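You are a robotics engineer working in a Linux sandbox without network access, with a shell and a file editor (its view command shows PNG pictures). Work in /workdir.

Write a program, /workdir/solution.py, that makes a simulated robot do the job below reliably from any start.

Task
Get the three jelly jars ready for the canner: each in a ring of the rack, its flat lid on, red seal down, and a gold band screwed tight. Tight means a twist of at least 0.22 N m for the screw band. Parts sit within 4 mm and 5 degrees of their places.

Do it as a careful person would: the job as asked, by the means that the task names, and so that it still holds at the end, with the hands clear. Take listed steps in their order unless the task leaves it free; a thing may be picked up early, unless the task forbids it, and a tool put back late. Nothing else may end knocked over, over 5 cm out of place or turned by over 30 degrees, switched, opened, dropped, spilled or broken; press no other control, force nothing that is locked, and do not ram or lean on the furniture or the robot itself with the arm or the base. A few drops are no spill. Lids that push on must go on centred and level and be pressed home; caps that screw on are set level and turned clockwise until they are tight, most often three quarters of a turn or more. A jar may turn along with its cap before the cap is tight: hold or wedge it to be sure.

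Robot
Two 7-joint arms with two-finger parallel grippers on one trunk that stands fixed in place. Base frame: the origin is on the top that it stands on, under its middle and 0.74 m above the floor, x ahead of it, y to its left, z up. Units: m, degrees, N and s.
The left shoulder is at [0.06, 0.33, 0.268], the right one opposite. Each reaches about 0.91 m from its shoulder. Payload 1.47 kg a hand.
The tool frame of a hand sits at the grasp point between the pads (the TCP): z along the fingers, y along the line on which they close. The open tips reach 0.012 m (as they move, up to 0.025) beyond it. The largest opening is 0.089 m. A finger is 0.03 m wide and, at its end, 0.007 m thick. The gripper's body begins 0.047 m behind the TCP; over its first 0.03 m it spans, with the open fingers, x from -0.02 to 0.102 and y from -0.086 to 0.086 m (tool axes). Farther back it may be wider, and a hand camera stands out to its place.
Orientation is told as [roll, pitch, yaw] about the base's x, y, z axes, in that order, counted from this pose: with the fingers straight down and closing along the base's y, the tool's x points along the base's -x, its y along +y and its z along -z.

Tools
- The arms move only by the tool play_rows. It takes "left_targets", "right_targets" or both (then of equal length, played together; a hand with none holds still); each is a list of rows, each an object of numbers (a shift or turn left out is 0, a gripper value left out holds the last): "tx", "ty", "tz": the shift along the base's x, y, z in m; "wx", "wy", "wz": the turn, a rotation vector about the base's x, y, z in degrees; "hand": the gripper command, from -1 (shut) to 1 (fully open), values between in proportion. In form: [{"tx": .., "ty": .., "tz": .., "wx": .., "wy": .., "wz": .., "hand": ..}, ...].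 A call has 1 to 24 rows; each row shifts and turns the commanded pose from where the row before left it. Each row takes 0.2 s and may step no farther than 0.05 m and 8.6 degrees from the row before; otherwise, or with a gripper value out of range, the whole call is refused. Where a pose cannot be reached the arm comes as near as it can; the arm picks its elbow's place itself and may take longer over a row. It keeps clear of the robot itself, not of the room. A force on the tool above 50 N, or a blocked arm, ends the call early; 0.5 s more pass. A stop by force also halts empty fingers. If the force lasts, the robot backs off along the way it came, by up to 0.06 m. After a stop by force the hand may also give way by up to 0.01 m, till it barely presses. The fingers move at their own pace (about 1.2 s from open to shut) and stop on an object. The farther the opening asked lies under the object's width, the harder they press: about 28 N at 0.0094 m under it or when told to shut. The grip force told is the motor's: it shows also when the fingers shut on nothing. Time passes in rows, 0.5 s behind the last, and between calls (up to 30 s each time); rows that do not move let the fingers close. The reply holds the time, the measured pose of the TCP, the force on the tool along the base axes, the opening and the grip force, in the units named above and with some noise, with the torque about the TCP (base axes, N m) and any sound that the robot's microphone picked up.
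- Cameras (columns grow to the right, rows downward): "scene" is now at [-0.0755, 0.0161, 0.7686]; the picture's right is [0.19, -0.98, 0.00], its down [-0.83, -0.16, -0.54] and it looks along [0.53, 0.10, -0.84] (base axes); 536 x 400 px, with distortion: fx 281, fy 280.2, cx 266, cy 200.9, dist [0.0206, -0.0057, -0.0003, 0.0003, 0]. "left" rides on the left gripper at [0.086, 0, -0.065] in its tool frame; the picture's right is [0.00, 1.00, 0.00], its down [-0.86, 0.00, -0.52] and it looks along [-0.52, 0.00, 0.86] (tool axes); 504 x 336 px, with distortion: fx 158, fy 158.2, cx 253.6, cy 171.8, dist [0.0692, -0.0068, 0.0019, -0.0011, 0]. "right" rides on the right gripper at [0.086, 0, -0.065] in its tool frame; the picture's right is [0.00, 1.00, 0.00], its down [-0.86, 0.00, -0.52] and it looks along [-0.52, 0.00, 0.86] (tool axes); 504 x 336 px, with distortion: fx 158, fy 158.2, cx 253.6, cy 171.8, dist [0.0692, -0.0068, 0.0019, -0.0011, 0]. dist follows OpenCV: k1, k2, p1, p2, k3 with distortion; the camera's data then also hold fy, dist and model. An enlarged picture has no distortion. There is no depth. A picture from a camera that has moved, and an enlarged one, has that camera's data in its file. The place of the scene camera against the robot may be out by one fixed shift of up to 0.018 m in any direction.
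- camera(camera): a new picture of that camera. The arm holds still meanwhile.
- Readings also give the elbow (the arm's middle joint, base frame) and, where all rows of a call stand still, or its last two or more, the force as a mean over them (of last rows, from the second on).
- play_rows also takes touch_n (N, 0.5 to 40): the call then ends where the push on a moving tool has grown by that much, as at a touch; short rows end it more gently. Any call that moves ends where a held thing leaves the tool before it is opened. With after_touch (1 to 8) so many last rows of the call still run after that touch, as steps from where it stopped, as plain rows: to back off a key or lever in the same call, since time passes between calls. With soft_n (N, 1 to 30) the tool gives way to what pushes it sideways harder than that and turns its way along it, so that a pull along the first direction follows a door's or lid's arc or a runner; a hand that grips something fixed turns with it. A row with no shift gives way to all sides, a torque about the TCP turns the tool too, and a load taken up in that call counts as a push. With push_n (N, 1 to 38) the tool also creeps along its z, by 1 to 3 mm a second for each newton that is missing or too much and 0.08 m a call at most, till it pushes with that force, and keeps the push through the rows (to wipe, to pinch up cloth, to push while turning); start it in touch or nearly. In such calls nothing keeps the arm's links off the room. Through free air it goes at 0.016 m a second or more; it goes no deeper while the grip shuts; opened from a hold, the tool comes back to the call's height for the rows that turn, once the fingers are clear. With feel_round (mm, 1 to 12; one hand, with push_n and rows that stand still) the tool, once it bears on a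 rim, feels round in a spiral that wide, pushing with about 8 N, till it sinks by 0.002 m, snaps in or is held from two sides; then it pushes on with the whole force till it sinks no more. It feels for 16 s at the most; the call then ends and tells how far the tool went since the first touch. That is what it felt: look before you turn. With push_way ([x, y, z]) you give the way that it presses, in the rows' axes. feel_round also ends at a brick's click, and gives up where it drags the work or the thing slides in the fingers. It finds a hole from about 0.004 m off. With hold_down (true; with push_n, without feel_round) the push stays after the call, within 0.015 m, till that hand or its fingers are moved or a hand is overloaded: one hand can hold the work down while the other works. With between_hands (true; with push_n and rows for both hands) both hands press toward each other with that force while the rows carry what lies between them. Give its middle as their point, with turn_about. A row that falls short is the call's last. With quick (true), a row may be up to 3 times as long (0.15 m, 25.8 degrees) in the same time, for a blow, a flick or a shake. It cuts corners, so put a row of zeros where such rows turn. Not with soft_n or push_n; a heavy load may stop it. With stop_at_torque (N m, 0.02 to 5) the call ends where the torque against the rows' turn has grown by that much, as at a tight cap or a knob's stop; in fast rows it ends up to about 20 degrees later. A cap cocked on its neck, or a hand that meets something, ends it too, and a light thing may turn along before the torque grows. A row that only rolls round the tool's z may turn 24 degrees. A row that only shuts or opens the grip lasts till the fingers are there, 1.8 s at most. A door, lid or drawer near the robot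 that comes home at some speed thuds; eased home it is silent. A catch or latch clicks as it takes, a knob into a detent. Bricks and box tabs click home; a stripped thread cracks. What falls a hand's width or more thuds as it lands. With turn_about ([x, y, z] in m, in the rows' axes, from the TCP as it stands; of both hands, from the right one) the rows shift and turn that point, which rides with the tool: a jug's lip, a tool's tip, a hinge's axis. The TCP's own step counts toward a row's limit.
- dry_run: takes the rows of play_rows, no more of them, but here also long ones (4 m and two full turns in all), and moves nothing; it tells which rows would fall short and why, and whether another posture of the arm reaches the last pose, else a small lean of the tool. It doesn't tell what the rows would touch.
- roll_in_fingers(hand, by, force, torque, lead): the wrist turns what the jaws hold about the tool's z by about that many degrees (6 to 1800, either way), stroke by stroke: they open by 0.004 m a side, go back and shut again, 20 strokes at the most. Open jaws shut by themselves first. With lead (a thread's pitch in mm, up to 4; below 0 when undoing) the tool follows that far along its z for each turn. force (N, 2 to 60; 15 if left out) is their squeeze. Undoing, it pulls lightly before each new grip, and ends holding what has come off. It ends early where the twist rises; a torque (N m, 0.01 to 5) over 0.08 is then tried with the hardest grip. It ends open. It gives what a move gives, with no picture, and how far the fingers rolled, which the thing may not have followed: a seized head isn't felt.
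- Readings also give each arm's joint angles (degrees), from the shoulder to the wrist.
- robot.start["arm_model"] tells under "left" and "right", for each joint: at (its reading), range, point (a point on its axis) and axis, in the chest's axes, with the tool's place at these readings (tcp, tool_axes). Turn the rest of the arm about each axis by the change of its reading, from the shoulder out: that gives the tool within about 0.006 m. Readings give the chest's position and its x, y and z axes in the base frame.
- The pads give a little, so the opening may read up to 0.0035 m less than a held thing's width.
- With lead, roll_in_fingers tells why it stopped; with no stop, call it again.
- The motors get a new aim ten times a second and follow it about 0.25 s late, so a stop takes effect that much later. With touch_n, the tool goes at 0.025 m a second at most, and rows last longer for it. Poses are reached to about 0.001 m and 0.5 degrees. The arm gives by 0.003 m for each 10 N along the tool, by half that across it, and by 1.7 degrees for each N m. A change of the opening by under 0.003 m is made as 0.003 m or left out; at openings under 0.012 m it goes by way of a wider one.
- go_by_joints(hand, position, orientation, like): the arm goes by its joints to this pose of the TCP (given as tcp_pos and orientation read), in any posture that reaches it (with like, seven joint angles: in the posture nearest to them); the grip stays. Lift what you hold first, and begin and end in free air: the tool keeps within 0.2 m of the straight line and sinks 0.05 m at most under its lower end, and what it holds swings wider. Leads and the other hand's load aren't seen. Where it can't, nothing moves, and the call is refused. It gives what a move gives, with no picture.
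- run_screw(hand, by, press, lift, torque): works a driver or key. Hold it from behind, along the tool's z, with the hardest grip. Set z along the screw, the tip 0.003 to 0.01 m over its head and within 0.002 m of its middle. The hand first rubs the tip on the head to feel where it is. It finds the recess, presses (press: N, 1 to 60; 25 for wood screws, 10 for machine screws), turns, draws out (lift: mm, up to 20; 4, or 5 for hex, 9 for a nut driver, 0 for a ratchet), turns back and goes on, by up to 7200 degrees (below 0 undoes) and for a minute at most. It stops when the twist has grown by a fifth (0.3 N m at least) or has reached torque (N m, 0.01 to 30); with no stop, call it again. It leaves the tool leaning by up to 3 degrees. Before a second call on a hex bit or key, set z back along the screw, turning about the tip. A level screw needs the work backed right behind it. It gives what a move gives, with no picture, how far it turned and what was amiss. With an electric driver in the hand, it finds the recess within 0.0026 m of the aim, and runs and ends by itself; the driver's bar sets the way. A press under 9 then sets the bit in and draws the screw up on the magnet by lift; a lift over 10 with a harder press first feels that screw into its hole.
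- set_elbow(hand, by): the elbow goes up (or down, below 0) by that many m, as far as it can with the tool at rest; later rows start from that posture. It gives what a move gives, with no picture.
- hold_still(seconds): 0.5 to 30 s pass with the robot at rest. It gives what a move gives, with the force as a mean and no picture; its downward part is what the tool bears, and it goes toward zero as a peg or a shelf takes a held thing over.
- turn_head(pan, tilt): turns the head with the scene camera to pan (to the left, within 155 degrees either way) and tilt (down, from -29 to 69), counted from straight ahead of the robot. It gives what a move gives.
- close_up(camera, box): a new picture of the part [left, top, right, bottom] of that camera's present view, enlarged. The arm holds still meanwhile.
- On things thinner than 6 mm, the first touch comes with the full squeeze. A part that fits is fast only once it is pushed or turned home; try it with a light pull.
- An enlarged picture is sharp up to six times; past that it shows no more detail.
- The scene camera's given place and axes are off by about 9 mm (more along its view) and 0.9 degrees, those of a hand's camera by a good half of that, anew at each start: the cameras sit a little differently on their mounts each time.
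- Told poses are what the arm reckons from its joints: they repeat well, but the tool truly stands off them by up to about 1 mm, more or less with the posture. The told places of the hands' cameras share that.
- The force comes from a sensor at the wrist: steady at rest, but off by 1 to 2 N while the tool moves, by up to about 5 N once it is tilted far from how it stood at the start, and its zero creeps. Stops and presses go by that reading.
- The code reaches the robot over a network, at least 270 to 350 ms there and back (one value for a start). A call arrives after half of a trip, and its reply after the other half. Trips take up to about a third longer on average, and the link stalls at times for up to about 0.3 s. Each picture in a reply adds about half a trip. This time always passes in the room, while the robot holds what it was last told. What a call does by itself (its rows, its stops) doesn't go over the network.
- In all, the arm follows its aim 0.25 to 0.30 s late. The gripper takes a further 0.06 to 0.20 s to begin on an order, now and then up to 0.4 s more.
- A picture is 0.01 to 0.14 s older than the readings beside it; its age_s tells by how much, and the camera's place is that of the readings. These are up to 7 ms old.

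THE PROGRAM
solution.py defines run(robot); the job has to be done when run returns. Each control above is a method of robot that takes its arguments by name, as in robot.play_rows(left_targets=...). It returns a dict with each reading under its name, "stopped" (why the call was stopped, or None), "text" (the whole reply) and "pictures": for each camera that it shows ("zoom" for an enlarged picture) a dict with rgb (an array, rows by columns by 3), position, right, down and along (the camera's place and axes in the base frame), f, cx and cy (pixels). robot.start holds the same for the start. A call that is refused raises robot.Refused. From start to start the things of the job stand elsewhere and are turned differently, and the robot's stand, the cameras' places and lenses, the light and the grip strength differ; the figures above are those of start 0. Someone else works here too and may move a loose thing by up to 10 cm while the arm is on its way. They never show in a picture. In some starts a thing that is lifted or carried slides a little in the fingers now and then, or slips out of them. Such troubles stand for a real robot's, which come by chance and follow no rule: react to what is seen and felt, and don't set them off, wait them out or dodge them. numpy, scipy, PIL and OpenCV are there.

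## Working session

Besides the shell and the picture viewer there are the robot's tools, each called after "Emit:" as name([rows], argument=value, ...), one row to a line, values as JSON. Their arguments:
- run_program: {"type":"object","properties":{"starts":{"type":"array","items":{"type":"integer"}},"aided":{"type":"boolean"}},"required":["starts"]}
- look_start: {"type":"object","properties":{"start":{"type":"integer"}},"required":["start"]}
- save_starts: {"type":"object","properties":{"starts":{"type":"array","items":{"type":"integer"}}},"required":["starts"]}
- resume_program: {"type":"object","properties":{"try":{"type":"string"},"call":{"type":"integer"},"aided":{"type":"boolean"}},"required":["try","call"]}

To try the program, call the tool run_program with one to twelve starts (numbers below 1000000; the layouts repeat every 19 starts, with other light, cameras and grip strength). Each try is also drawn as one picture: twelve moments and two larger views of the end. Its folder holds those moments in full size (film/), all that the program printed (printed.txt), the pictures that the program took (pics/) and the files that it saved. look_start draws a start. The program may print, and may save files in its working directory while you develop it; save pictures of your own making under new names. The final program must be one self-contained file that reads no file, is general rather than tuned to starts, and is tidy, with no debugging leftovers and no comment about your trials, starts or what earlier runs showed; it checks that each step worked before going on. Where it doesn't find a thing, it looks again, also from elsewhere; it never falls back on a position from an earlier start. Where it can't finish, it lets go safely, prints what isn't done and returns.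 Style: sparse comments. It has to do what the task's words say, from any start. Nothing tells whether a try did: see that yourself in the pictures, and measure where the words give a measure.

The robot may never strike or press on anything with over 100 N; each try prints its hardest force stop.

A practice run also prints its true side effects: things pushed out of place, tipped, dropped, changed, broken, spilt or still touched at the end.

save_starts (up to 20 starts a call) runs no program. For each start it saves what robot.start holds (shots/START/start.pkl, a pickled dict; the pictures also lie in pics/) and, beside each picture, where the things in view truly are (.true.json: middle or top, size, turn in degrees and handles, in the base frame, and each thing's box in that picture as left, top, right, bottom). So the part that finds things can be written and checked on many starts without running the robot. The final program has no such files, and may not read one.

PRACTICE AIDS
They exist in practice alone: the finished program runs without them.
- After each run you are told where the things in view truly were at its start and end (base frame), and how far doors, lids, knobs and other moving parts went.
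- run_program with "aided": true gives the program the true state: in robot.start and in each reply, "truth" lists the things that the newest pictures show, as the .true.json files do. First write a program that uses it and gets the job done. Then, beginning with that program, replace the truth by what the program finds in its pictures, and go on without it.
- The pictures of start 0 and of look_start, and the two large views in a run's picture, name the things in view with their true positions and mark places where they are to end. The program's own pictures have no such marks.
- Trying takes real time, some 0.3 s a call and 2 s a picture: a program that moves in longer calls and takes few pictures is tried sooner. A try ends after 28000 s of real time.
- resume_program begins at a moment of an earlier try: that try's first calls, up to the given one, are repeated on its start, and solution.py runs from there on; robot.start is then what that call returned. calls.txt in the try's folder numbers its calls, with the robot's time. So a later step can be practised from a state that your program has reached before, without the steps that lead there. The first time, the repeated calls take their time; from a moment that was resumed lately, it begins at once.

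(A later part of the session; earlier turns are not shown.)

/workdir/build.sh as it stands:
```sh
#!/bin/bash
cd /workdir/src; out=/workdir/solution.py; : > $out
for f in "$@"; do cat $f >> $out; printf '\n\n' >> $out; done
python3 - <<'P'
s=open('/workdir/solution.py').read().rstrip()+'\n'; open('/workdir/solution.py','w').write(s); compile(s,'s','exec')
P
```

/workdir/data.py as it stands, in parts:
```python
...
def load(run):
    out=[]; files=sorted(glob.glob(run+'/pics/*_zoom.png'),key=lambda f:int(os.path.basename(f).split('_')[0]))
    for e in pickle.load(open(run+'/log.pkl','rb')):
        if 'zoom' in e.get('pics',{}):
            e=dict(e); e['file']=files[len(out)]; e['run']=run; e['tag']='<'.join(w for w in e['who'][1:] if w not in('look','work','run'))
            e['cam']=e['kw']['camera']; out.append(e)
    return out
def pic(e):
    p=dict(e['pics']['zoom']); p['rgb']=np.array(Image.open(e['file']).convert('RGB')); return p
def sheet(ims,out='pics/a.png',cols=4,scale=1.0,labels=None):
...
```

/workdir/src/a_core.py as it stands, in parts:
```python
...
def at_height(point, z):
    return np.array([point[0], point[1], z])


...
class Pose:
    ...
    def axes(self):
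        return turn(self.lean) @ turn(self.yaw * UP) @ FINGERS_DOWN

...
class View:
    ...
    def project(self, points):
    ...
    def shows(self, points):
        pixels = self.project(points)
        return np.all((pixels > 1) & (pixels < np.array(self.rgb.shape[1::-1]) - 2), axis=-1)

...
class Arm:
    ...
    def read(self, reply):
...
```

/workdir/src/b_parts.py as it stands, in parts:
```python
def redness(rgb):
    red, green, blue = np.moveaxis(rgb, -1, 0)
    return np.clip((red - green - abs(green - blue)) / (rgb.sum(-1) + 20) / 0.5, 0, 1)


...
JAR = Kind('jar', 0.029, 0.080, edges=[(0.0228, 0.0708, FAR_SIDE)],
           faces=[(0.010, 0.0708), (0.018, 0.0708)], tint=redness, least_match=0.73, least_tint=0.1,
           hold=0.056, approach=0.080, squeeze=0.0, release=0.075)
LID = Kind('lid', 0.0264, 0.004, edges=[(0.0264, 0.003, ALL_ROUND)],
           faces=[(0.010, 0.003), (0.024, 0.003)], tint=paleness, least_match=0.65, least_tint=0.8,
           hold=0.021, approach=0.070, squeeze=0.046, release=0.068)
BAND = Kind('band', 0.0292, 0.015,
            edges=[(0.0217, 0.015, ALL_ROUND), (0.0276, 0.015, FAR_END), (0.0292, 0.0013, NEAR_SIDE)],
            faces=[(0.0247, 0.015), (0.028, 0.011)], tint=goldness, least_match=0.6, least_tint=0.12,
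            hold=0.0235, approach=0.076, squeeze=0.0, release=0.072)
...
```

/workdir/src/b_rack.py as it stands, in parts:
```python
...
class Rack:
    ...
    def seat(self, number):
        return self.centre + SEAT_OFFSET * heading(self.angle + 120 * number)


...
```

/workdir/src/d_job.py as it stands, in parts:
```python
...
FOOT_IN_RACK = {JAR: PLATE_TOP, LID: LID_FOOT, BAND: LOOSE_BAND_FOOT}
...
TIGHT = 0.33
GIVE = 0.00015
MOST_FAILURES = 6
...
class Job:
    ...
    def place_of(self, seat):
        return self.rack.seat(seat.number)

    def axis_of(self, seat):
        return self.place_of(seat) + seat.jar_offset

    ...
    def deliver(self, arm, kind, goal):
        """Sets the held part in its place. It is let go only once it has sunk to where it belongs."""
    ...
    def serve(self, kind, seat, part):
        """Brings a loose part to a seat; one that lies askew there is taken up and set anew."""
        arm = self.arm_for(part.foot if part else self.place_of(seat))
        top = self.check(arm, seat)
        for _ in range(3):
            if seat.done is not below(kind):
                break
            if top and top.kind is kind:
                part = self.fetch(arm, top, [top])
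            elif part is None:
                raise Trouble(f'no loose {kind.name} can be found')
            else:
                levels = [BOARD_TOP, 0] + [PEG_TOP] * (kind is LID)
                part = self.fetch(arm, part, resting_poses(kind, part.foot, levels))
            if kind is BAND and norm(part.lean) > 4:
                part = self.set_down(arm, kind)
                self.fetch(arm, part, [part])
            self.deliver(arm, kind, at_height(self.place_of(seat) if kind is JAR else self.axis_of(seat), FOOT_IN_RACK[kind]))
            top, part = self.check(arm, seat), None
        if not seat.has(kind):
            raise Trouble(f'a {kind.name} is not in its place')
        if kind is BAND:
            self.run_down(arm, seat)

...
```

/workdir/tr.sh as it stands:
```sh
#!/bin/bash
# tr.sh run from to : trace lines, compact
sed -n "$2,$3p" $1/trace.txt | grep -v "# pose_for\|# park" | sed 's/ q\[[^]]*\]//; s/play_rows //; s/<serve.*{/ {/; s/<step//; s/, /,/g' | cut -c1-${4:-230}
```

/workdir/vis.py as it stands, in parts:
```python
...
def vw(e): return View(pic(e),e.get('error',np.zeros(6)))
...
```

```bash
cd /workdir && n=$(grep -n "# lower left -> 0.0083" runs/020_start10/trace.txt | head -1 | cut -d: -f1); ./tr.sh runs/020_start10 $((n-32)) $((n+52)) 175 | grep -v "close_up\|swing\|^        band"
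```

```text
   # check left seat2 -> <lid [423.8,-21.7,97.8] lean[0.0,-0.1] m0.87>
        lid [0.424,-0.021,0.1] y102.0 t0 | jar [0.425,-0.021,0.06] y-179.0 t0
206 move<reach<fetch {} t364.7 l [0.3462,0.1755,0.1595] [-0.2,-0.1,-115.1] F[-0.1,0.4,-0.5] T[-0.05,-0.02,0.02] w0.076 g0.0  
   # locate -> <band [346.6,175.8,12.4] lean[0.4,0.1] m0.92>
208 move<reach<fetch {} t367.4 l [0.3468,0.1761,0.0678] [-0.1,-0.2,-110.0] F[-0.5,0.3,-0.1] T[-0.04,-0.08,0.03] w0.076 g0.1  
   # locate -> <band [346.8,175.6,12.0] lean[-0.0,0.2] m0.85>
210 move<fetch {'touch_n': 4} t370.8 l [0.3468,0.1759,0.0355] [0.3,0.0,-110.0] F[0.3,0.3,0.5] T[-0.03,0.04,0.03] w0.076 g0.1  
211 grip<fetch {} t373.0 l [0.3467,0.1755,0.0356] [0.2,0.4,-110.0] F[0.0,0.4,0.5] T[-0.07,-0.03,0.02] w0.0585 g27.2  
   # fetch left -> <band [346.8,175.6,12.0] lean[-0.0,0.2] m0.85>
212 move<reach<travel<carry {} t378.8 l [0.4248,-0.0203,0.137] [-0.1,-0.1,125.0] F[-0.3,0.7,0.1] T[-0.1,-0.06,0.02] w0.0585 g27.3  
        lid [0.424,-0.021,0.1] y102.0 t0 | jar [0.425,-0.021,0.06] y-179.0 t0 | band [0.425,-0.021,0.121] y-95.0 t1
213 move<reach<travel<carry {} t379.9 l [0.4247,-0.0202,0.137] [-0.1,-0.2,125.0] F[-0.3,0.4,-0.3] T[-0.06,-0.05,0.01] w0.0585 g27.0  
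        lid [0.424,-0.021,0.1] y102.0 t0 | jar [0.425,-0.021,0.06] y-179.0 t0 | band [0.425,-0.02,0.121] y-95.0 t1
   # in_hand left band -> <band [423.9,-21.2,113.3] lean[0.7,0.2] m0.87>
215 move<reach<deliver {} t382.0 l [0.4268,-0.0193,0.1369] [-0.1,-0.2,125.1] F[-0.3,0.6,0.0] T[-0.09,-0.05,0.02] w0.0585 g27.1  
        lid [0.424,-0.021,0.1] y102.0 t0 | jar [0.425,-0.021,0.06] y-179.0 t0 | band [0.427,-0.02,0.121] y-95.0 t1
216 move<lower<deliver {'touch_n': 2} t384.1 l [0.4262,-0.0194,0.1255] [0.0,-0.2,125.1] F[-0.1,0.4,0.4] T[-0.08,-0.04,0.02] w0.0585 g26.9 stopped in row 6 (left hand): the for
        lid [0.424,-0.021,0.1] y102.0 t1 | jar [0.425,-0.021,0.06] y-179.0 t0 | band [0.426,-0.02,0.109] y-95.0 t1
   # lower left -> 0.0083
217 move<reach<deliver {} t385.6 l [0.4264,-0.0197,0.1336] [-0.1,-0.1,125.0] F[0.0,0.8,0.1] T[-0.13,-0.01,0.01] w0.0585 g27.0  
        lid [0.424,-0.021,0.1] y102.0 t0 | jar [0.425,-0.021,0.06] y-179.0 t0 | band [0.426,-0.02,0.118] y-95.0 t1
   # in_hand left band -> <band [425.6,-20.1,109.8] lean[0.7,0.2] m0.89>
219 move<lower<deliver {'touch_n': 2} t388.1 l [0.4272,-0.0201,0.1255] [0.0,-0.1,125.1] F[0.0,0.6,0.9] T[-0.07,0.0,0.02] w0.0585 g26.9 stopped in row 5 (left hand): the force 
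        lid [0.425,-0.022,0.1] y102.0 t1 | jar [0.425,-0.021,0.06] y-179.0 t0 | band [0.427,-0.02,0.109] y-95.0 t0
   # lower left -> 0.0082
220 move<reach<deliver {} t389.6 l [0.4265,-0.0192,0.1329] [-0.1,-0.1,125.0] F[0.0,0.1,-0.1] T[-0.03,0.0,0.01] w0.0585 g26.9  
        lid [0.425,-0.021,0.1] y102.0 t0 | jar [0.425,-0.021,0.06] y-179.0 t0 | band [0.426,-0.019,0.117] y-95.0 t0
   # in_hand left band -> <band [425.9,-20.4,109.7] lean[0.6,-0.1] m0.84>
222 move<lower<deliver {'touch_n': 2} t392.1 l [0.4264,-0.0194,0.1252] [0.0,-0.2,125.0] F[-0.5,0.1,0.7] T[-0.01,-0.09,0.03] w0.0585 g27.2 stopped in row 5 (left hand): the for
        lid [0.425,-0.021,0.1] y102.0 t0 | jar [0.425,-0.021,0.06] y-179.0 t0 | band [0.426,-0.02,0.109] y-95.0 t0
   # lower left -> 0.0085
223 move<reach<deliver {} t393.6 l [0.4266,-0.0196,0.1338] [-0.1,-0.1,125.0] F[-0.5,0.4,0.0] T[-0.06,-0.08,0.02] w0.0585 g26.9  
        lid [0.425,-0.021,0.1] y102.0 t0 | jar [0.425,-0.021,0.06] y-179.0 t0 | band [0.426,-0.02,0.118] y-95.0 t0
   # in_hand left band -> <band [425.8,-20.4,110.0] lean[0.4,-0.1] m0.87>
225 move<reach<deliver {} t395.7 l [0.425,-0.018,0.1336] [-0.1,-0.1,125.0] F[0.2,0.2,0.0] T[-0.02,0.01,0.02] w0.0585 g27.4  
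        lid [0.425,-0.021,0.1] y102.0 t0 | jar [0.425,-0.021,0.06] y-179.0 t0 | band [0.425,-0.018,0.117] y-95.0 t0
226 move<lower<deliver {'touch_n': 2} t397.6 l [0.4254,-0.0185,0.1253] [0.0,-0.1,125.0] F[0.0,0.3,0.1] T[-0.04,-0.02,0.02] w0.0585 g27.2 stopped in row 5 (left hand): the forc
        lid [0.425,-0.021,0.1] y102.0 t0 | jar [0.425,-0.021,0.06] y-179.0 t0 | band [0.425,-0.019,0.109] y-95.0 t0
   # lower left -> 0.0080
227 move<reach<deliver {} t399.1 l [0.4251,-0.0186,0.1332] [-0.1,-0.1,125.0] F[0.1,0.2,0.0] T[-0.03,0.01,0.01] w0.0585 g27.0  
        lid [0.425,-0.021,0.1] y102.0 t0 | jar [0.425,-0.021,0.06] y-179.0 t0 | band [0.425,-0.019,0.117] y-95.0 t0
   # in_hand left band -> <band [424.6,-19.6,110.0] lean[0.4,-0.2] m0.86>
229 move<reach<deliver {} t401.2 l [0.425,-0.0201,0.133] [-0.1,-0.2,125.0] F[-0.1,0.5,-0.1] T[-0.07,-0.03,0.01] w0.0585 g26.6  
        lid [0.425,-0.021,0.1] y102.0 t0 | jar [0.425,-0.021,0.06] y-179.0 t0 | band [0.425,-0.02,0.117] y-95.0 t0
230 move<lower<deliver {'touch_n': 2} t403.7 l [0.4251,-0.0205,0.1172] [0.0,-0.1,125.1] F[0.0,0.4,0.5] T[-0.11,0.02,0.03] w0.0585 g27.0 stopped in row 8 (left hand): the force
        lid [0.425,-0.021,0.1] y102.0 t0 | jar [0.425,-0.021,0.06] y-179.0 t0 | band [0.425,-0.021,0.101] y-95.0 t0
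   # lower left -> 0.0005
231 grip<let_go<deliver {} t405.2 l [0.4251,-0.0205,0.1172] [0.0,-0.1,125.1] F[0.1,0.2,0.0] T[-0.03,0.01,0.02] w0.0725 g0.0  
        lid [0.425,-0.021,0.1] y102.0 t0 | jar [0.425,-0.021,0.06] y-179.0 t0 | band [0.425,-0.021,0.101] y-95.0 t0
232 move<reach<let_go<deliver {} t406.9 l [0.4242,-0.0201,0.1602] [0.0,-0.1,125.1] F[-0.5,0.2,0.1] T[-0.01,-0.1,0.02] w0.0725 g0.0  
        lid [0.425,-0.021,0.1] y102.0 t0 | jar [0.425,-0.021,0.06] y-179.0 t0 | band [0.425,-0.021,0.101] y-95.0 t0
   # deliver left band -> None
        lid [0.425,-0.021,0.1] y102.0 t0 | jar [0.425,-0.021,0.06] y-179.0 t0 | band [0.425,-0.021,0.101] y-95.0 t0
   # locate -> <band [424.4,-21.4,94.5] lean[0.8,0.1] m0.88>
236 move<reach<inspect<check {} t412.1 l [0.4254,-0.0214,0.16] [0.0,-0.1,120.0] F[0.0,0.1,0.4] T[-0.02,0.0,0.03] w0.0725 g0.0  
        lid [0.425,-0.021,0.1] y102.0 t0 | jar [0.425,-0.021,0.06] y-179.0 t0 | band [0.425,-0.021,0.101] y-95.0 t0
   # locate -> <band [424.6,-21.4,93.8] lean[0.6,-0.4] m0.84>
   # inspect left seat2 -> <band [424.6,-21.4,93.8] lean[0.6,-0.4] m0.84>
   # sits_right seat2 -> True
   # check left seat2 -> <band [424.6,-21.4,93.8] lean[0.6,-0.4] m0.84>
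        lid [0.425,-0.021,0.1] y102.0 t0 | jar [0.425,-0.021,0.06] y-179.0 t0 | band [0.425,-0.021,0.101] y-95.0 t0
239 move<reach<run_down {} t418.5 l [0.4245,-0.0218,0.1499] [-0.3,0.4,-75.1] F[0.0,0.5,-0.1] T[-0.08,0.0,0.02] w0.0725 g0.0  
```

```bash
cd /workdir && for r in runs/020_start10 runs/020_start8 runs/019_start3 runs/018_start5; do echo $r; grep -h "# check .* seat. -> <\(jar\|lid\)" $r/trace.txt | awk '{print $3,$4,$6,$7,$8,$9}' | sort -s -k2,2 | tr '\n' ';'; echo; done
```

```text
runs/020_start10
right seat0 <jar [426.5, 71.2, 19.8];left seat0 <jar [426.9, 70.8, 20.0];left seat0 <lid [427.1, 70.2, 97.9];left seat0 <lid [427.6, 69.4, 98.3];right seat1 <jar [345.5, 25.8, 20.0];left seat1 <jar [345.7, 25.4, 20.2];left seat1 <lid [346.6, 24.4, 98.1];left seat1 <lid [346.8, 23.9, 97.8];right seat2 <jar [425.0, -20.2, 20.7];left seat2 <jar [425.1, -20.6, 20.9];left seat2 <lid [423.9, -21.8, 98.4];left seat2 <lid [423.8, -21.7, 97.8];
runs/020_start8
right seat0 <jar [427.3, 70.1, 20.3];left seat0 <jar [427.2, 71.4, 20.4];left seat0 <lid [428.0, 71.2, 97.7];left seat0 <lid [429.3, 69.9, 97.7];right seat1 <jar [348.3, 23.7, 20.2];left seat1 <jar [348.5, 25.0, 20.4];left seat1 <lid [348.7, 25.0, 98.2];left seat1 <lid [349.4, 24.2, 97.6];right seat2 <jar [428.0, -22.3, 20.1];left seat2 <jar [428.2, -21.1, 20.9];left seat2 <lid [428.9, -20.2, 98.0];left seat2 <lid [429.1, -20.2, 97.9];
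runs/019_start3
right seat0 <jar [427.9, -20.4, 20.0];left seat0 <jar [427.8, -19.9, 20.3];left seat0 <lid [429.6, -20.0, 98.0];left seat0 <lid [429.5, -19.8, 97.7];right seat1 <jar [429.7, 70.8, 19.3];left seat1 <jar [429.3, 71.6, 20.1];left seat1 <lid [430.1, 72.0, 97.7];left seat1 <lid [431.7, 72.1, 97.8];right seat2 <jar [349.8, 25.9, 19.8];left seat2 <jar [349.3, 26.5, 19.9];left seat2 <lid [350.3, 26.4, 97.9];left seat2 <lid [351.3, 26.0, 97.6];
runs/018_start5
right seat0 <jar [426.1, -22.2, 20.3];left seat0 <jar [427.3, -23.3, 19.9];left seat0 <lid [427.1, -23.8, 97.9];left seat0 <lid [427.2, -23.4, 97.5];right seat1 <jar [425.9, 69.7, 20.2];left seat1 <jar [427.8, 68.5, 19.6];left seat1 <lid [428.9, 68.8, 97.8];left seat1 <lid [429.4, 67.6, 97.6];right seat2 <jar [347.3, 24.5, 20.0];left seat2 <jar [349.3, 23.2, 20.2];left seat2 <lid [348.2, 22.2, 97.5];left seat2 <lid [348.6, 21.7, 97.6];
```

```bash
cd /workdir && python3 - <<'E'
def sub(path, old, new, count=1):
    s=open(path).read(); assert old in s, old; open(path,'w').write(s.replace(old,new,count))
J='src/d_job.py'
sub(J,"GIVE = 0.00015","GIVE = 0.00025")
sub(J,'''            self.deliver(arm, kind, at_height(self.place_of(seat) if kind is JAR else self.axis_of(seat), FOOT_IN_RACK[kind]))
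''','''            aim = {JAR: self.place_of(seat), LID: self.axis_of(seat), BAND: self.axis_of(seat) + 0.7 * seat.lid_offset}[kind]
            self.deliver(arm, kind, at_height(aim, FOOT_IN_RACK[kind]))
''')
E
./build.sh a_core.py b_parts.py b_rack.py d_job.py z_dbg.py
```

```text
(no output)
```

Emit:
run_program(starts=[7,11,12,13,15,16], aided=true)

```text
start 7: the program ran to its end; ended at 895 s after 462 calls; force stops 0; side effects: none; picture: runs/022_start7/film.png
truly, at the start (base frame, m): jelly jar middle [0.335, -0.133, 0.052], turned 151.0 degrees; flat lid middle [0.485, 0.175, 0.03], turned 90.0 degrees; jelly jar middle [0.393, -0.228, 0.052], turned -178.0 degrees; flat lid middle [0.485, 0.243, 0.03], turned 90.0 degrees; jelly jar middle [0.491, -0.155, 0.052], turned -108.0 degrees; flat lid middle [0.485, 0.311, 0.03], turned 90.0 degrees; screw band middle [0.577, 0.096, 0.02], turned -21.0 degrees; screw band middle [0.306, 0.302, 0.02], turned -158.0 degrees; screw band middle [0.486, 0.409, 0.008], turned -18.0 degrees; canning rack middle [0.4, 0.025, 0.03], turned 90.0 degrees; parts board middle [0.43, 0.025, 0.014], turned 90.0 degrees; leaflet middle [0.17, 0.025, 0.133], turned 90.0 degrees
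truly, at the end (base frame, m): jelly jar middle [0.43, 0.071, 0.06], turned 106.0 degrees; flat lid middle [0.431, -0.021, 0.1], turned 34.0 degrees; jelly jar middle [0.43, -0.021, 0.06], turned 35.0 degrees; flat lid middle [0.352, 0.025, 0.1], turned 89.0 degrees; jelly jar middle [0.351, 0.025, 0.06], turned -179.0 degrees; flat lid middle [0.43, 0.07, 0.1], turned -25.0 degrees; screw band middle [0.43, -0.021, 0.096], turned 153.0 degrees; screw band middle [0.351, 0.025, 0.096], turned 43.0 degrees; screw band middle [0.43, 0.071, 0.096], turned 137.0 degrees; canning rack middle [0.403, 0.025, 0.03], turned 90.0 degrees
Setback: a jar is no longer where it was seen.
All three jars are in the rack with their lids on and their bands tight.

start 11: the program ran to its end; ended at 861 s after 448 calls; force stops 0; side effects: none; picture: runs/022_start11/film.png
truly, at the start (base frame, m): jelly jar middle [0.293, -0.238, 0.052], turned 103.0 degrees; flat lid middle [0.485, 0.175, 0.03], turned 90.0 degrees; jelly jar middle [0.409, -0.27, 0.052], turned -161.0 degrees; flat lid middle [0.485, 0.243, 0.03], turned 90.0 degrees; jelly jar middle [0.342, -0.126, 0.052], turned 101.0 degrees; flat lid middle [0.485, 0.311, 0.03], turned 90.0 degrees; screw band middle [0.356, 0.16, 0.02], turned 88.0 degrees; screw band middle [0.293, 0.288, 0.02], turned -68.0 degrees; screw band middle [0.405, 0.323, 0.02], turned 144.0 degrees; leaflet middle [0.17, 0.025, 0.133], turned 90.0 degrees; canning rack middle [0.4, 0.025, 0.03], turned 90.0 degrees; parts board middle [0.43, 0.025, 0.014], turned 90.0 degrees
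truly, at the end (base frame, m): jelly jar middle [0.349, 0.024, 0.06], turned 33.0 degrees; flat lid middle [0.428, -0.023, 0.1], turned 32.0 degrees; jelly jar middle [0.427, -0.023, 0.06], turned -149.0 degrees; flat lid middle [0.348, 0.024, 0.1], turned 91.0 degrees; jelly jar middle [0.429, 0.07, 0.06], turned 34.0 degrees; flat lid middle [0.428, 0.07, 0.1], turned -43.0 degrees; screw band middle [0.427, -0.023, 0.096], turned 141.0 degrees; screw band middle [0.349, 0.024, 0.096], turned 127.0 degrees; screw band middle [0.429, 0.07, 0.096], turned -106.0 degrees; canning rack middle [0.401, 0.024, 0.03], turned 90.0 degrees
Setback: the top of a jar cannot be made out.
All three jars are in the rack with their lids on and their bands tight.

start 12: the program ran to its end; ended at 821 s after 446 calls; force stops 0; side effects: none; picture: runs/022_start12/film.png
truly, at the start (base frame, m): jelly jar middle [0.36, -0.135, 0.052], turned 78.0 degrees; flat lid middle [0.485, 0.175, 0.03], turned 90.0 degrees; jelly jar middle [0.294, -0.248, 0.052], turned 158.0 degrees; flat lid middle [0.485, 0.243, 0.03], turned 90.0 degrees; jelly jar middle [0.527, -0.248, 0.052], turned -25.0 degrees; flat lid middle [0.485, 0.311, 0.03], turned 90.0 degrees; screw band middle [0.574, 0.033, 0.02], turned 119.0 degrees; screw band middle [0.383, 0.389, 0.008], turned -83.0 degrees; screw band middle [0.385, 0.311, 0.02], turned 90.0 degrees; canning rack middle [0.4, 0.025, 0.03], turned 90.0 degrees; parts board middle [0.43, 0.025, 0.014], turned 90.0 degrees; leaflet middle [0.162, 0.036, 0.133], turned 90.0 degrees
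truly, at the end (base frame, m): jelly jar middle [0.426, 0.069, 0.06], turned 8.0 degrees; flat lid middle [0.427, -0.023, 0.1], turned 33.0 degrees; jelly jar middle [0.348, 0.024, 0.06], turned 91.0 degrees; flat lid middle [0.348, 0.025, 0.1], turned 92.0 degrees; jelly jar middle [0.427, -0.022, 0.06], turned -14.0 degrees; flat lid middle [0.426, 0.07, 0.1], turned -36.0 degrees; screw band middle [0.427, -0.022, 0.096], turned -71.0 degrees; screw band middle [0.426, 0.069, 0.096], turned 91.0 degrees; screw band middle [0.348, 0.024, 0.096], turned -11.0 degrees; canning rack middle [0.4, 0.025, 0.03], turned 90.0 degrees
All three jars are in the rack with their lids on and their bands tight.

start 13: the program ran to its end; ended at 839 s after 455 calls; force stops 0; side effects: none; picture: runs/022_start13/film.png
truly, at the start (base frame, m): jelly jar middle [0.348, -0.285, 0.052], turned -39.0 degrees; flat lid middle [0.485, 0.175, 0.03], turned 90.0 degrees; jelly jar middle [0.449, -0.12, 0.052], turned -144.0 degrees; flat lid middle [0.485, 0.243, 0.03], turned 90.0 degrees; jelly jar middle [0.498, -0.23, 0.052], turned 131.0 degrees; flat lid middle [0.485, 0.311, 0.03], turned 90.0 degrees; screw band middle [0.573, 0.32, 0.02], turned 164.0 degrees; screw band middle [0.4, 0.264, 0.02], turned -45.0 degrees; screw band middle [0.295, 0.286, 0.02], turned -108.0 degrees; canning rack middle [0.4, 0.025, 0.03], turned 90.0 degrees; parts board middle [0.43, 0.025, 0.014], turned 90.0 degrees; leaflet middle [0.17, 0.025, 0.133], turned 90.0 degrees
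truly, at the end (base frame, m): jelly jar middle [0.424, -0.022, 0.06], turned 171.0 degrees; flat lid middle [0.423, -0.022, 0.1], turned 28.0 degrees; jelly jar middle [0.425, 0.069, 0.06], turned 146.0 degrees; flat lid middle [0.345, 0.024, 0.1], turned 81.0 degrees; jelly jar middle [0.345, 0.024, 0.06], turned 62.0 degrees; flat lid middle [0.426, 0.069, 0.1], turned 34.0 degrees; screw band middle [0.425, 0.069, 0.096], turned 80.0 degrees; screw band middle [0.424, -0.022, 0.096], turned 131.0 degrees; screw band middle [0.345, 0.024, 0.096], turned 90.0 degrees; canning rack middle [0.399, 0.024, 0.03], turned 90.0 degrees
All three jars are in the rack with their lids on and their bands tight.

start 15: the program ran to its end; ended at 957 s after 505 calls; force stops 0; side effects: none; picture: runs/022_start15/film.png
truly, at the start (base frame, m): jelly jar middle [0.335, -0.265, 0.052], turned -70.0 degrees; flat lid middle [0.485, 0.175, 0.03], turned 90.0 degrees; jelly jar middle [0.494, -0.261, 0.052], turned 153.0 degrees; flat lid middle [0.485, 0.243, 0.03], turned 90.0 degrees; jelly jar middle [0.384, -0.158, 0.052], turned -24.0 degrees; flat lid middle [0.485, 0.311, 0.03], turned 90.0 degrees; screw band middle [0.411, 0.182, 0.02], turned 12.0 degrees; screw band middle [0.296, 0.29, 0.02], turned 7.0 degrees; screw band middle [0.378, 0.399, 0.008], turned -84.0 degrees; canning rack middle [0.4, 0.025, 0.03], turned 90.0 degrees; leaflet middle [0.17, 0.025, 0.133], turned 90.0 degrees; parts board middle [0.43, 0.025, 0.014], turned 90.0 degrees
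truly, at the end (base frame, m): jelly jar middle [0.349, 0.025, 0.06], turned -139.0 degrees; flat lid middle [0.35, 0.024, 0.1], turned 67.0 degrees; jelly jar middle [0.462, -0.205, 0.041], turned -159.0 degrees; flat lid middle [0.428, 0.071, 0.1], turned -8.0 degrees; jelly jar middle [0.428, 0.07, 0.06], turned -93.0 degrees; flat lid middle [0.485, 0.311, 0.03], turned 90.0 degrees; screw band middle [0.349, 0.025, 0.096], turned -115.0 degrees; screw band middle [0.428, 0.07, 0.096], turned -151.0 degrees; screw band middle [0.378, 0.399, 0.008], turned -84.0 degrees; canning rack middle [0.401, 0.025, 0.03], turned 90.0 degrees
Setback: a jar is no longer where it was seen.
Setback: the right arm was stopped: stopped in row 7 (right hand): the held thing left the tool; the commanded pose is now the measured one.
Setback: a jar is no longer where it was seen.
Setback: a jar is no longer where it was seen.
Setback: a jar is no longer where it was seen.
Setback: a jar is no longer where it was seen.
Setback: a jar is no longer where it was seen.
Not done: ring 3 still needs: jar, lid, band.

start 16: the program ran to its end; ended at 850 s after 448 calls; force stops 0; side effects: none; picture: runs/022_start16/film.png
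truly, at the start (base frame, m): jelly jar middle [0.432, -0.249, 0.052], turned -25.0 degrees; flat lid middle [0.485, 0.175, 0.03], turned 90.0 degrees; jelly jar middle [0.284, -0.267, 0.052], turned 148.0 degrees; flat lid middle [0.485, 0.243, 0.03], turned 90.0 degrees; jelly jar middle [0.476, -0.137, 0.052], turned -157.0 degrees; flat lid middle [0.485, 0.311, 0.03], turned 90.0 degrees; screw band middle [0.579, 0.095, 0.02], turned -125.0 degrees; screw band middle [0.342, 0.301, 0.02], turned 63.0 degrees; screw band middle [0.451, 0.407, 0.008], turned -35.0 degrees; canning rack middle [0.4, 0.025, 0.03], turned 90.0 degrees; leaflet middle [0.165, 0.014, 0.133], turned 90.0 degrees; parts board middle [0.43, 0.025, 0.014], turned 90.0 degrees
truly, at the end (base frame, m): jelly jar middle [0.346, 0.023, 0.06], turned -93.0 degrees; flat lid middle [0.426, -0.024, 0.1], turned 31.0 degrees; jelly jar middle [0.426, -0.025, 0.06], turned 14.0 degrees; flat lid middle [0.347, 0.023, 0.1], turned 91.0 degrees; jelly jar middle [0.427, 0.067, 0.06], turned 133.0 degrees; flat lid middle [0.427, 0.067, 0.1], turned -34.0 degrees; screw band middle [0.426, -0.025, 0.096], turned 45.0 degrees; screw band middle [0.346, 0.023, 0.096], turned -69.0 degrees; screw band middle [0.427, 0.067, 0.096], turned 122.0 degrees; canning rack middle [0.4, 0.023, 0.03], turned 90.0 degrees
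All three jars are in the rack with their lids on and their bands tight.
```

```bash
cd /workdir; for k in 15 7; do echo "== $k"; n=$(grep -n "TROUBLE" runs/022_start$k/trace.txt | head -1 | cut -d: -f1); ./tr.sh runs/022_start$k $((n-8)) $((n+1)) 200 | grep -v "^        "; done; echo == slip; n=$(grep -n "left the tool" runs/022_start15/trace.txt | head -1 | cut -d: -f1); ./tr.sh runs/022_start15 $((n-6)) $((n+16)) 230;  echo == 11; n=$(grep -n "TROUBLE" runs/022_start11/trace.txt | head -1 | cut -d: -f1); ./tr.sh runs/022_start11 $((n-10)) $((n+1)) 200; ls runs/022_start15/pics | wc -l
```

```text
== 15
   # inspect right seat0 -> None
   # check right seat0 -> None
30 go_by_joints swing<fetch<serve  t51.9 r [0.3848,-0.1557,0.1902] [0.2,0.1,-150.0] F[0.0,-0.2,0.2] T[0.03,0.0,0.0] w0.0888 g0.0  
31 move<reach<fetch {} t54.2 r [0.3842,-0.1577,0.1604] [-0.1,-0.1,-150.0] F[-0.6,-0.3,0.2] T[0.04,-0.09,0.01] w0.08 g0.0  
32 close_up look<fetch<serve 
   # locate -> None
   # fetch TROUBLE a jar is no longer where it was seen
   # serve TROUBLE a jar is no longer where it was seen
== 7
   # inspect right seat1 -> None
   # check right seat1 -> None
30 go_by_joints swing<fetch<serve  t51.8 r [0.337,-0.1306,0.1898] [-0.1,-0.1,-149.9] F[0.3,0.0,-0.4] T[0.02,0.03,-0.01] w0.0888 g0.1  
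31 move<reach<fetch {} t53.3 r [0.3358,-0.1322,0.1596] [-0.1,-0.1,-149.9] F[0.5,0.0,0.0] T[0.01,0.06,-0.01] w0.0799 g0.1  
32 close_up look<fetch<serve 
   # locate -> None
   # fetch TROUBLE a jar is no longer where it was seen
   # serve TROUBLE a jar is no longer where it was seen
== slip
94 move<fetch {'touch_n': 4} t169.2 r [0.4933,-0.2601,0.0675] [0.1,0.0,-150.0] F[-0.2,-0.1,0.3] T[0.01,-0.04,0.0] w0.0795 g0.1  
        jar [0.494,-0.261,0.052] y153.0 t0
95 grip<fetch {} t171.5 r [0.4936,-0.2604,0.0677] [0.2,0.0,-150.0] F[0.2,-0.5,0.3] T[0.05,-0.04,-0.01] w0.0579 g27.8  
        jar [0.494,-0.261,0.052] y153.0 t0
   # fetch right -> <jar [493.4,-260.5,11.6] lean[0.0,0.0] m0.93>
96 move<reach<travel<carry {} t173.7 r [0.4815,-0.2159,0.1226] [0.0,-0.1,-164.8] F[0.2,-0.3,0.0] T[0.04,0.01,0.01] w0.0141 g1.2 stopped in row 7 (right hand): the held thing left the tool; the commanded pose is now the 
        jar [0.463,-0.204,0.041] y-159.0 t90
   # deliver TROUBLE the right arm was stopped: stopped in row 7 (right hand): the held thing left the tool; the commanded pose is now the measured one
   # serve TROUBLE the right arm was stopped: stopped in row 7 (right hand): the held thing left the tool; the commanded pose is now the measured one
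97 move<back_off<recover {} t175.4 r [0.4812,-0.2161,0.1601] [0.0,-0.1,-164.8] F[-0.1,-0.3,0.3] T[0.04,-0.03,0.0] w0.0 g17.7  
        jar [0.462,-0.205,0.041] y-159.0 t90
98 grip<back_off<recover {} t177.5 r [0.4812,-0.2161,0.1598] [0.0,-0.1,-164.8] F[-0.2,-0.3,0.2] T[0.04,-0.04,0.01] w0.0736 g0.1  
        jar [0.462,-0.205,0.041] y-159.0 t90
   # recover -> None
   # STEP at call 98 [('jar',False),('jar',False),(None,False)]
99 move<reach<swing<park {} t179.0 r [0.4812,-0.2162,0.1898] [0.0,-0.1,-164.8] F[0.1,0.0,0.0] T[0.0,0.01,0.0] w0.0736 g0.0  
        jar [0.462,-0.205,0.041] y-159.0 t90
100 go_by_joints swing<park<views_from_head<survey  t181.6 r [0.3796,-0.4,0.2594] [0.1,-0.1,-89.9] F[-0.2,-0.3,0.4] T[0.04,-0.04,0.01] w0.0736 g0.0  
101 close_up scene<views_from_head<survey 
102 close_up scene<views_from_head<survey 
103 close_up scene<views_from_head<survey 
== 11
117 move<reach<let_go<deliver {} t217.1 l [0.4271,-0.0196,0.1603] [0.0,0.2,114.8] F[0.1,-0.1,0.4] T[0.02,0.03,0.0] w0.068 g0.1  
        lid [0.428,-0.021,0.1] y100.0 t0 | jar [0.428,-0.021,0.06] y-81.0 t0
   # deliver left lid -> None
118 move<reach<swing<inspect {} t218.7 l [0.427,-0.0195,0.1897] [0.0,0.2,114.8] F[0.2,-0.1,0.0] T[0.0,0.03,0.02] w0.068 g0.1  
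        lid [0.428,-0.021,0.1] y100.0 t0 | jar [0.428,-0.021,0.06] y-81.0 t0
119 go_by_joints swing<inspect<check<serve  t220.1 l [0.3916,0.0414,0.1893] [-0.2,0.3,119.7] F[0.4,-0.1,0.2] T[0.0,0.08,0.01] w0.068 g0.0  
120 close_up look<inspect<check<serve 
   # locate -> None
   # locate -> None
   # inspect left seat2 -> None
   # check TROUBLE the top of a jar cannot be made out
   # serve TROUBLE the top of a jar cannot be made out
332
```

```bash
cd /workdir && grep -h "note_loose" runs/022_start15/trace.txt | sed -n '1,2p;5,6p' | cut -c1-200; grep -h "note_loose" runs/022_start7/trace.txt | sed -n '1,2p' | cut -c1-200; grep -n "^1[01][0-9] close_up" runs/022_start15/trace.txt | cut -c1-60 | tr '\n' ';'; python3 - <<'E'
from vis import *
ims=[];lab=[]
for r,ns in (('runs/022_start15',(32,103,108,109,110,111)),('runs/022_start7',(32,)),('runs/022_start11',(120,))):
    for e in load(r):
        if e['n'] in ns: ims.append(pic(e)['rgb']); lab.append(f"{r[-7:]} {e['n']} {e['tag']}")
sheet(ims,cols=3,scale=1.0,labels=lab)
E
```

```text
   # note_loose -> [<jar [334.5, -264.5, 12.0] lean[0.0, 0.0] m0.96> <jar [495.0, -260.5, 12.0] lean[0.0, 0.0] m0.96> <jar [384.5, -157.0, 12.0] lean[0.0, 0.0] m0.95> <lid [485.5, 176.0, 28.0] lean[0.
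   # note_loose -> [<jar [494.5, -260.5, 12.0] lean[0.0, 0.0] m0.96> <jar [334.5, -264.5, 12.0] lean[0.0, 0.0] m0.95> <jar [426.5, -247.0, 12.0] lean[0.0, 0.0] m0.89> <lid [485.5, 176.0, 28.0] lean[0.
   # note_loose -> [<lid [485.5, 176.0, 28.0] lean[0.0, 0.0] m0.99> <lid [485.5, 244.0, 28.0] lean[0.0, 0.0] m0.99> <lid [486.0, 312.0, 28.0] lean[0.0, 0.0] m0.98> <band [410.5, 182.5, 12.0] lean[0.0,
   # note_loose -> [<lid [485.5, 176.0, 28.0] lean[0.0, 0.0] m0.99> <lid [485.5, 244.0, 28.0] lean[0.0, 0.0] m0.99> <lid [486.0, 312.0, 28.0] lean[0.0, 0.0] m0.98> <band [410.5, 182.5, 12.0] lean[0.0,
   # note_loose -> [<jar [395.0, -226.5, 12.0] lean[0.0, 0.0] m0.94> <jar [336.5, -131.5, 12.0] lean[0.0, 0.0] m0.94> <jar [494.0, -153.0, 12.0] lean[0.0, 0.0] m0.93> <lid [486.0, 177.5, 28.0] lean[0.
   # note_loose -> [<jar [395.0, -226.5, 12.0] lean[0.0, 0.0] m0.94> <jar [494.0, -153.0, 12.0] lean[0.0, 0.0] m0.93> <jar [417.5, -160.5, 12.0] lean[0.0, 0.0] m0.92> <lid [487.5, 177.5, 28.0] lean[0.
219:101 close_up scene<views_from_head<survey<step ;220:102 close_up scene<views_from_head<survey<step ;221:103 close_up scene<views_from_head<survey<step ;224:105 close_up look<views_from_hands<survey<step ;230:108 close_up look<views_from_hands<survey<step ;235:111 close_up look<views_from_hands<survey<step ;241:114 close_up look<views_from_hands<survey<step ;246:117 close_up look<views_from_hands<survey<step ;
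```

View /workdir/pics/a.png

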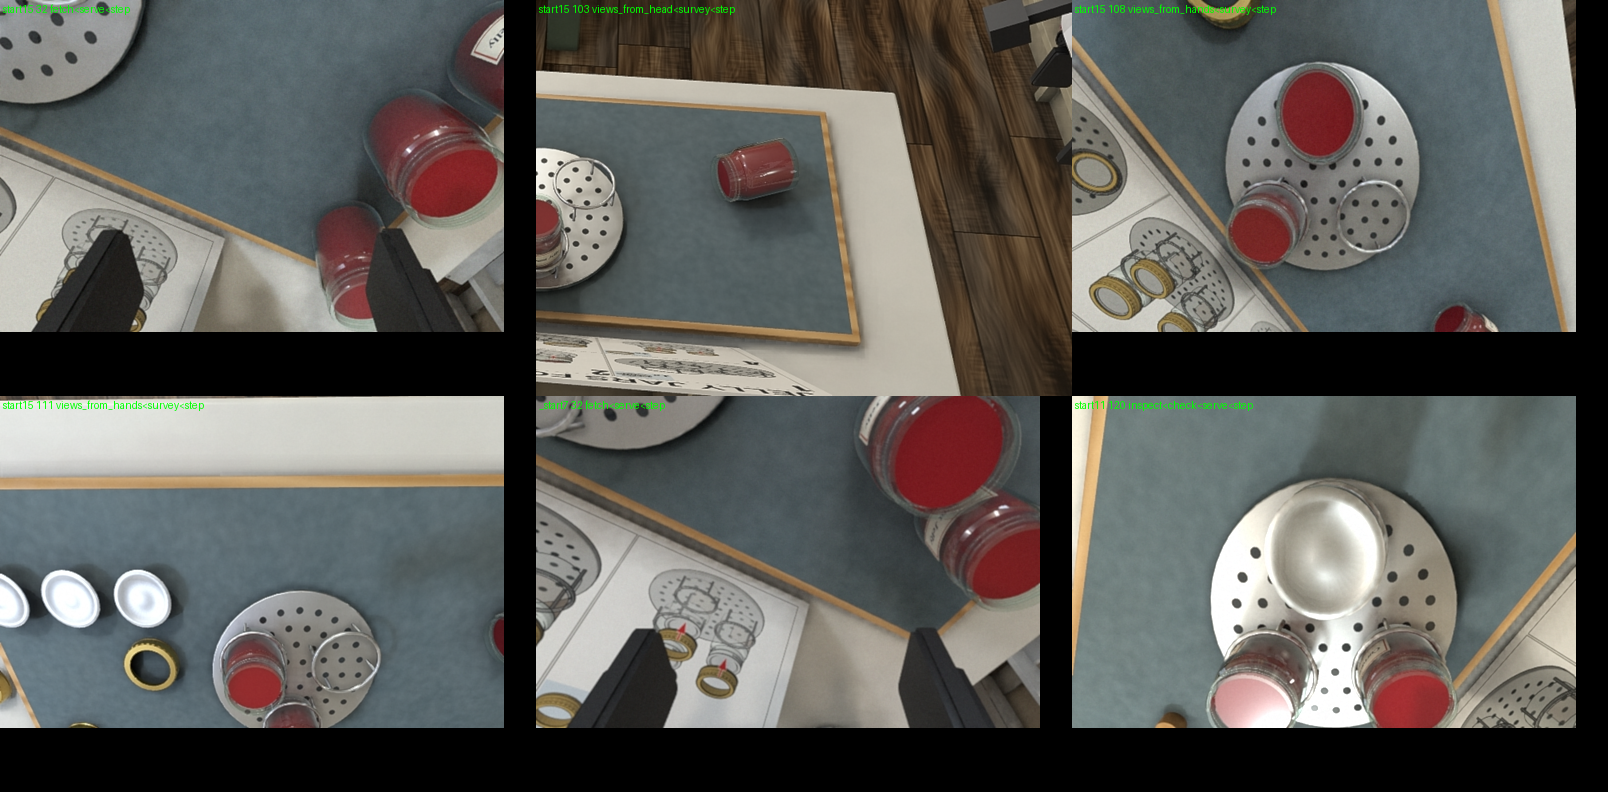

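```bash
cd /workdir && cat > t1.py <<'E'
from vis import *
D=load('runs/022_start15')
ims=[];lab=[]
c=np.array([.462,-.205,.041])
for e in D:
    if 98<e['n']<175:
        v=vw(e)
        if v.shows(c+.05*SPOKES).all():
            px=v.project(c[None])[0]; s=v.focal[0]/((c-v.position)@v.axes[2]); h=int(.07*s)
            def crop(a): return cv2.resize(cv2.getRectSubPix(a,(2*h,2*h),tuple(map(float,px))),(300,300),interpolation=cv2.INTER_CUBIC)
            red=redness(v.rgb.astype(np.float32))
            ims+= [crop(v.rgb), crop((np.dstack([red,red>0.2,red>0.35])*255).astype(np.uint8))]; lab+=[f"{e['n']} {e['cam']} {s/1000:.1f}px/mm",'']
print(len(ims)); sheet(ims[:18],cols=6,labels=lab)
print([t for t in D[-1]['truth'] if t['name']=='jelly jar' and t['tilt']>45])
E
python3 t1.py
```

```text
24
[{'name': 'jelly jar', 'centre': [0.462, -0.205, 0.041], 'size': [0.058, 0.058, 0.08], 'yaw': -159.0, 'tilt': 90, 'foot_top_z': [0.005, 0.077]}]
```

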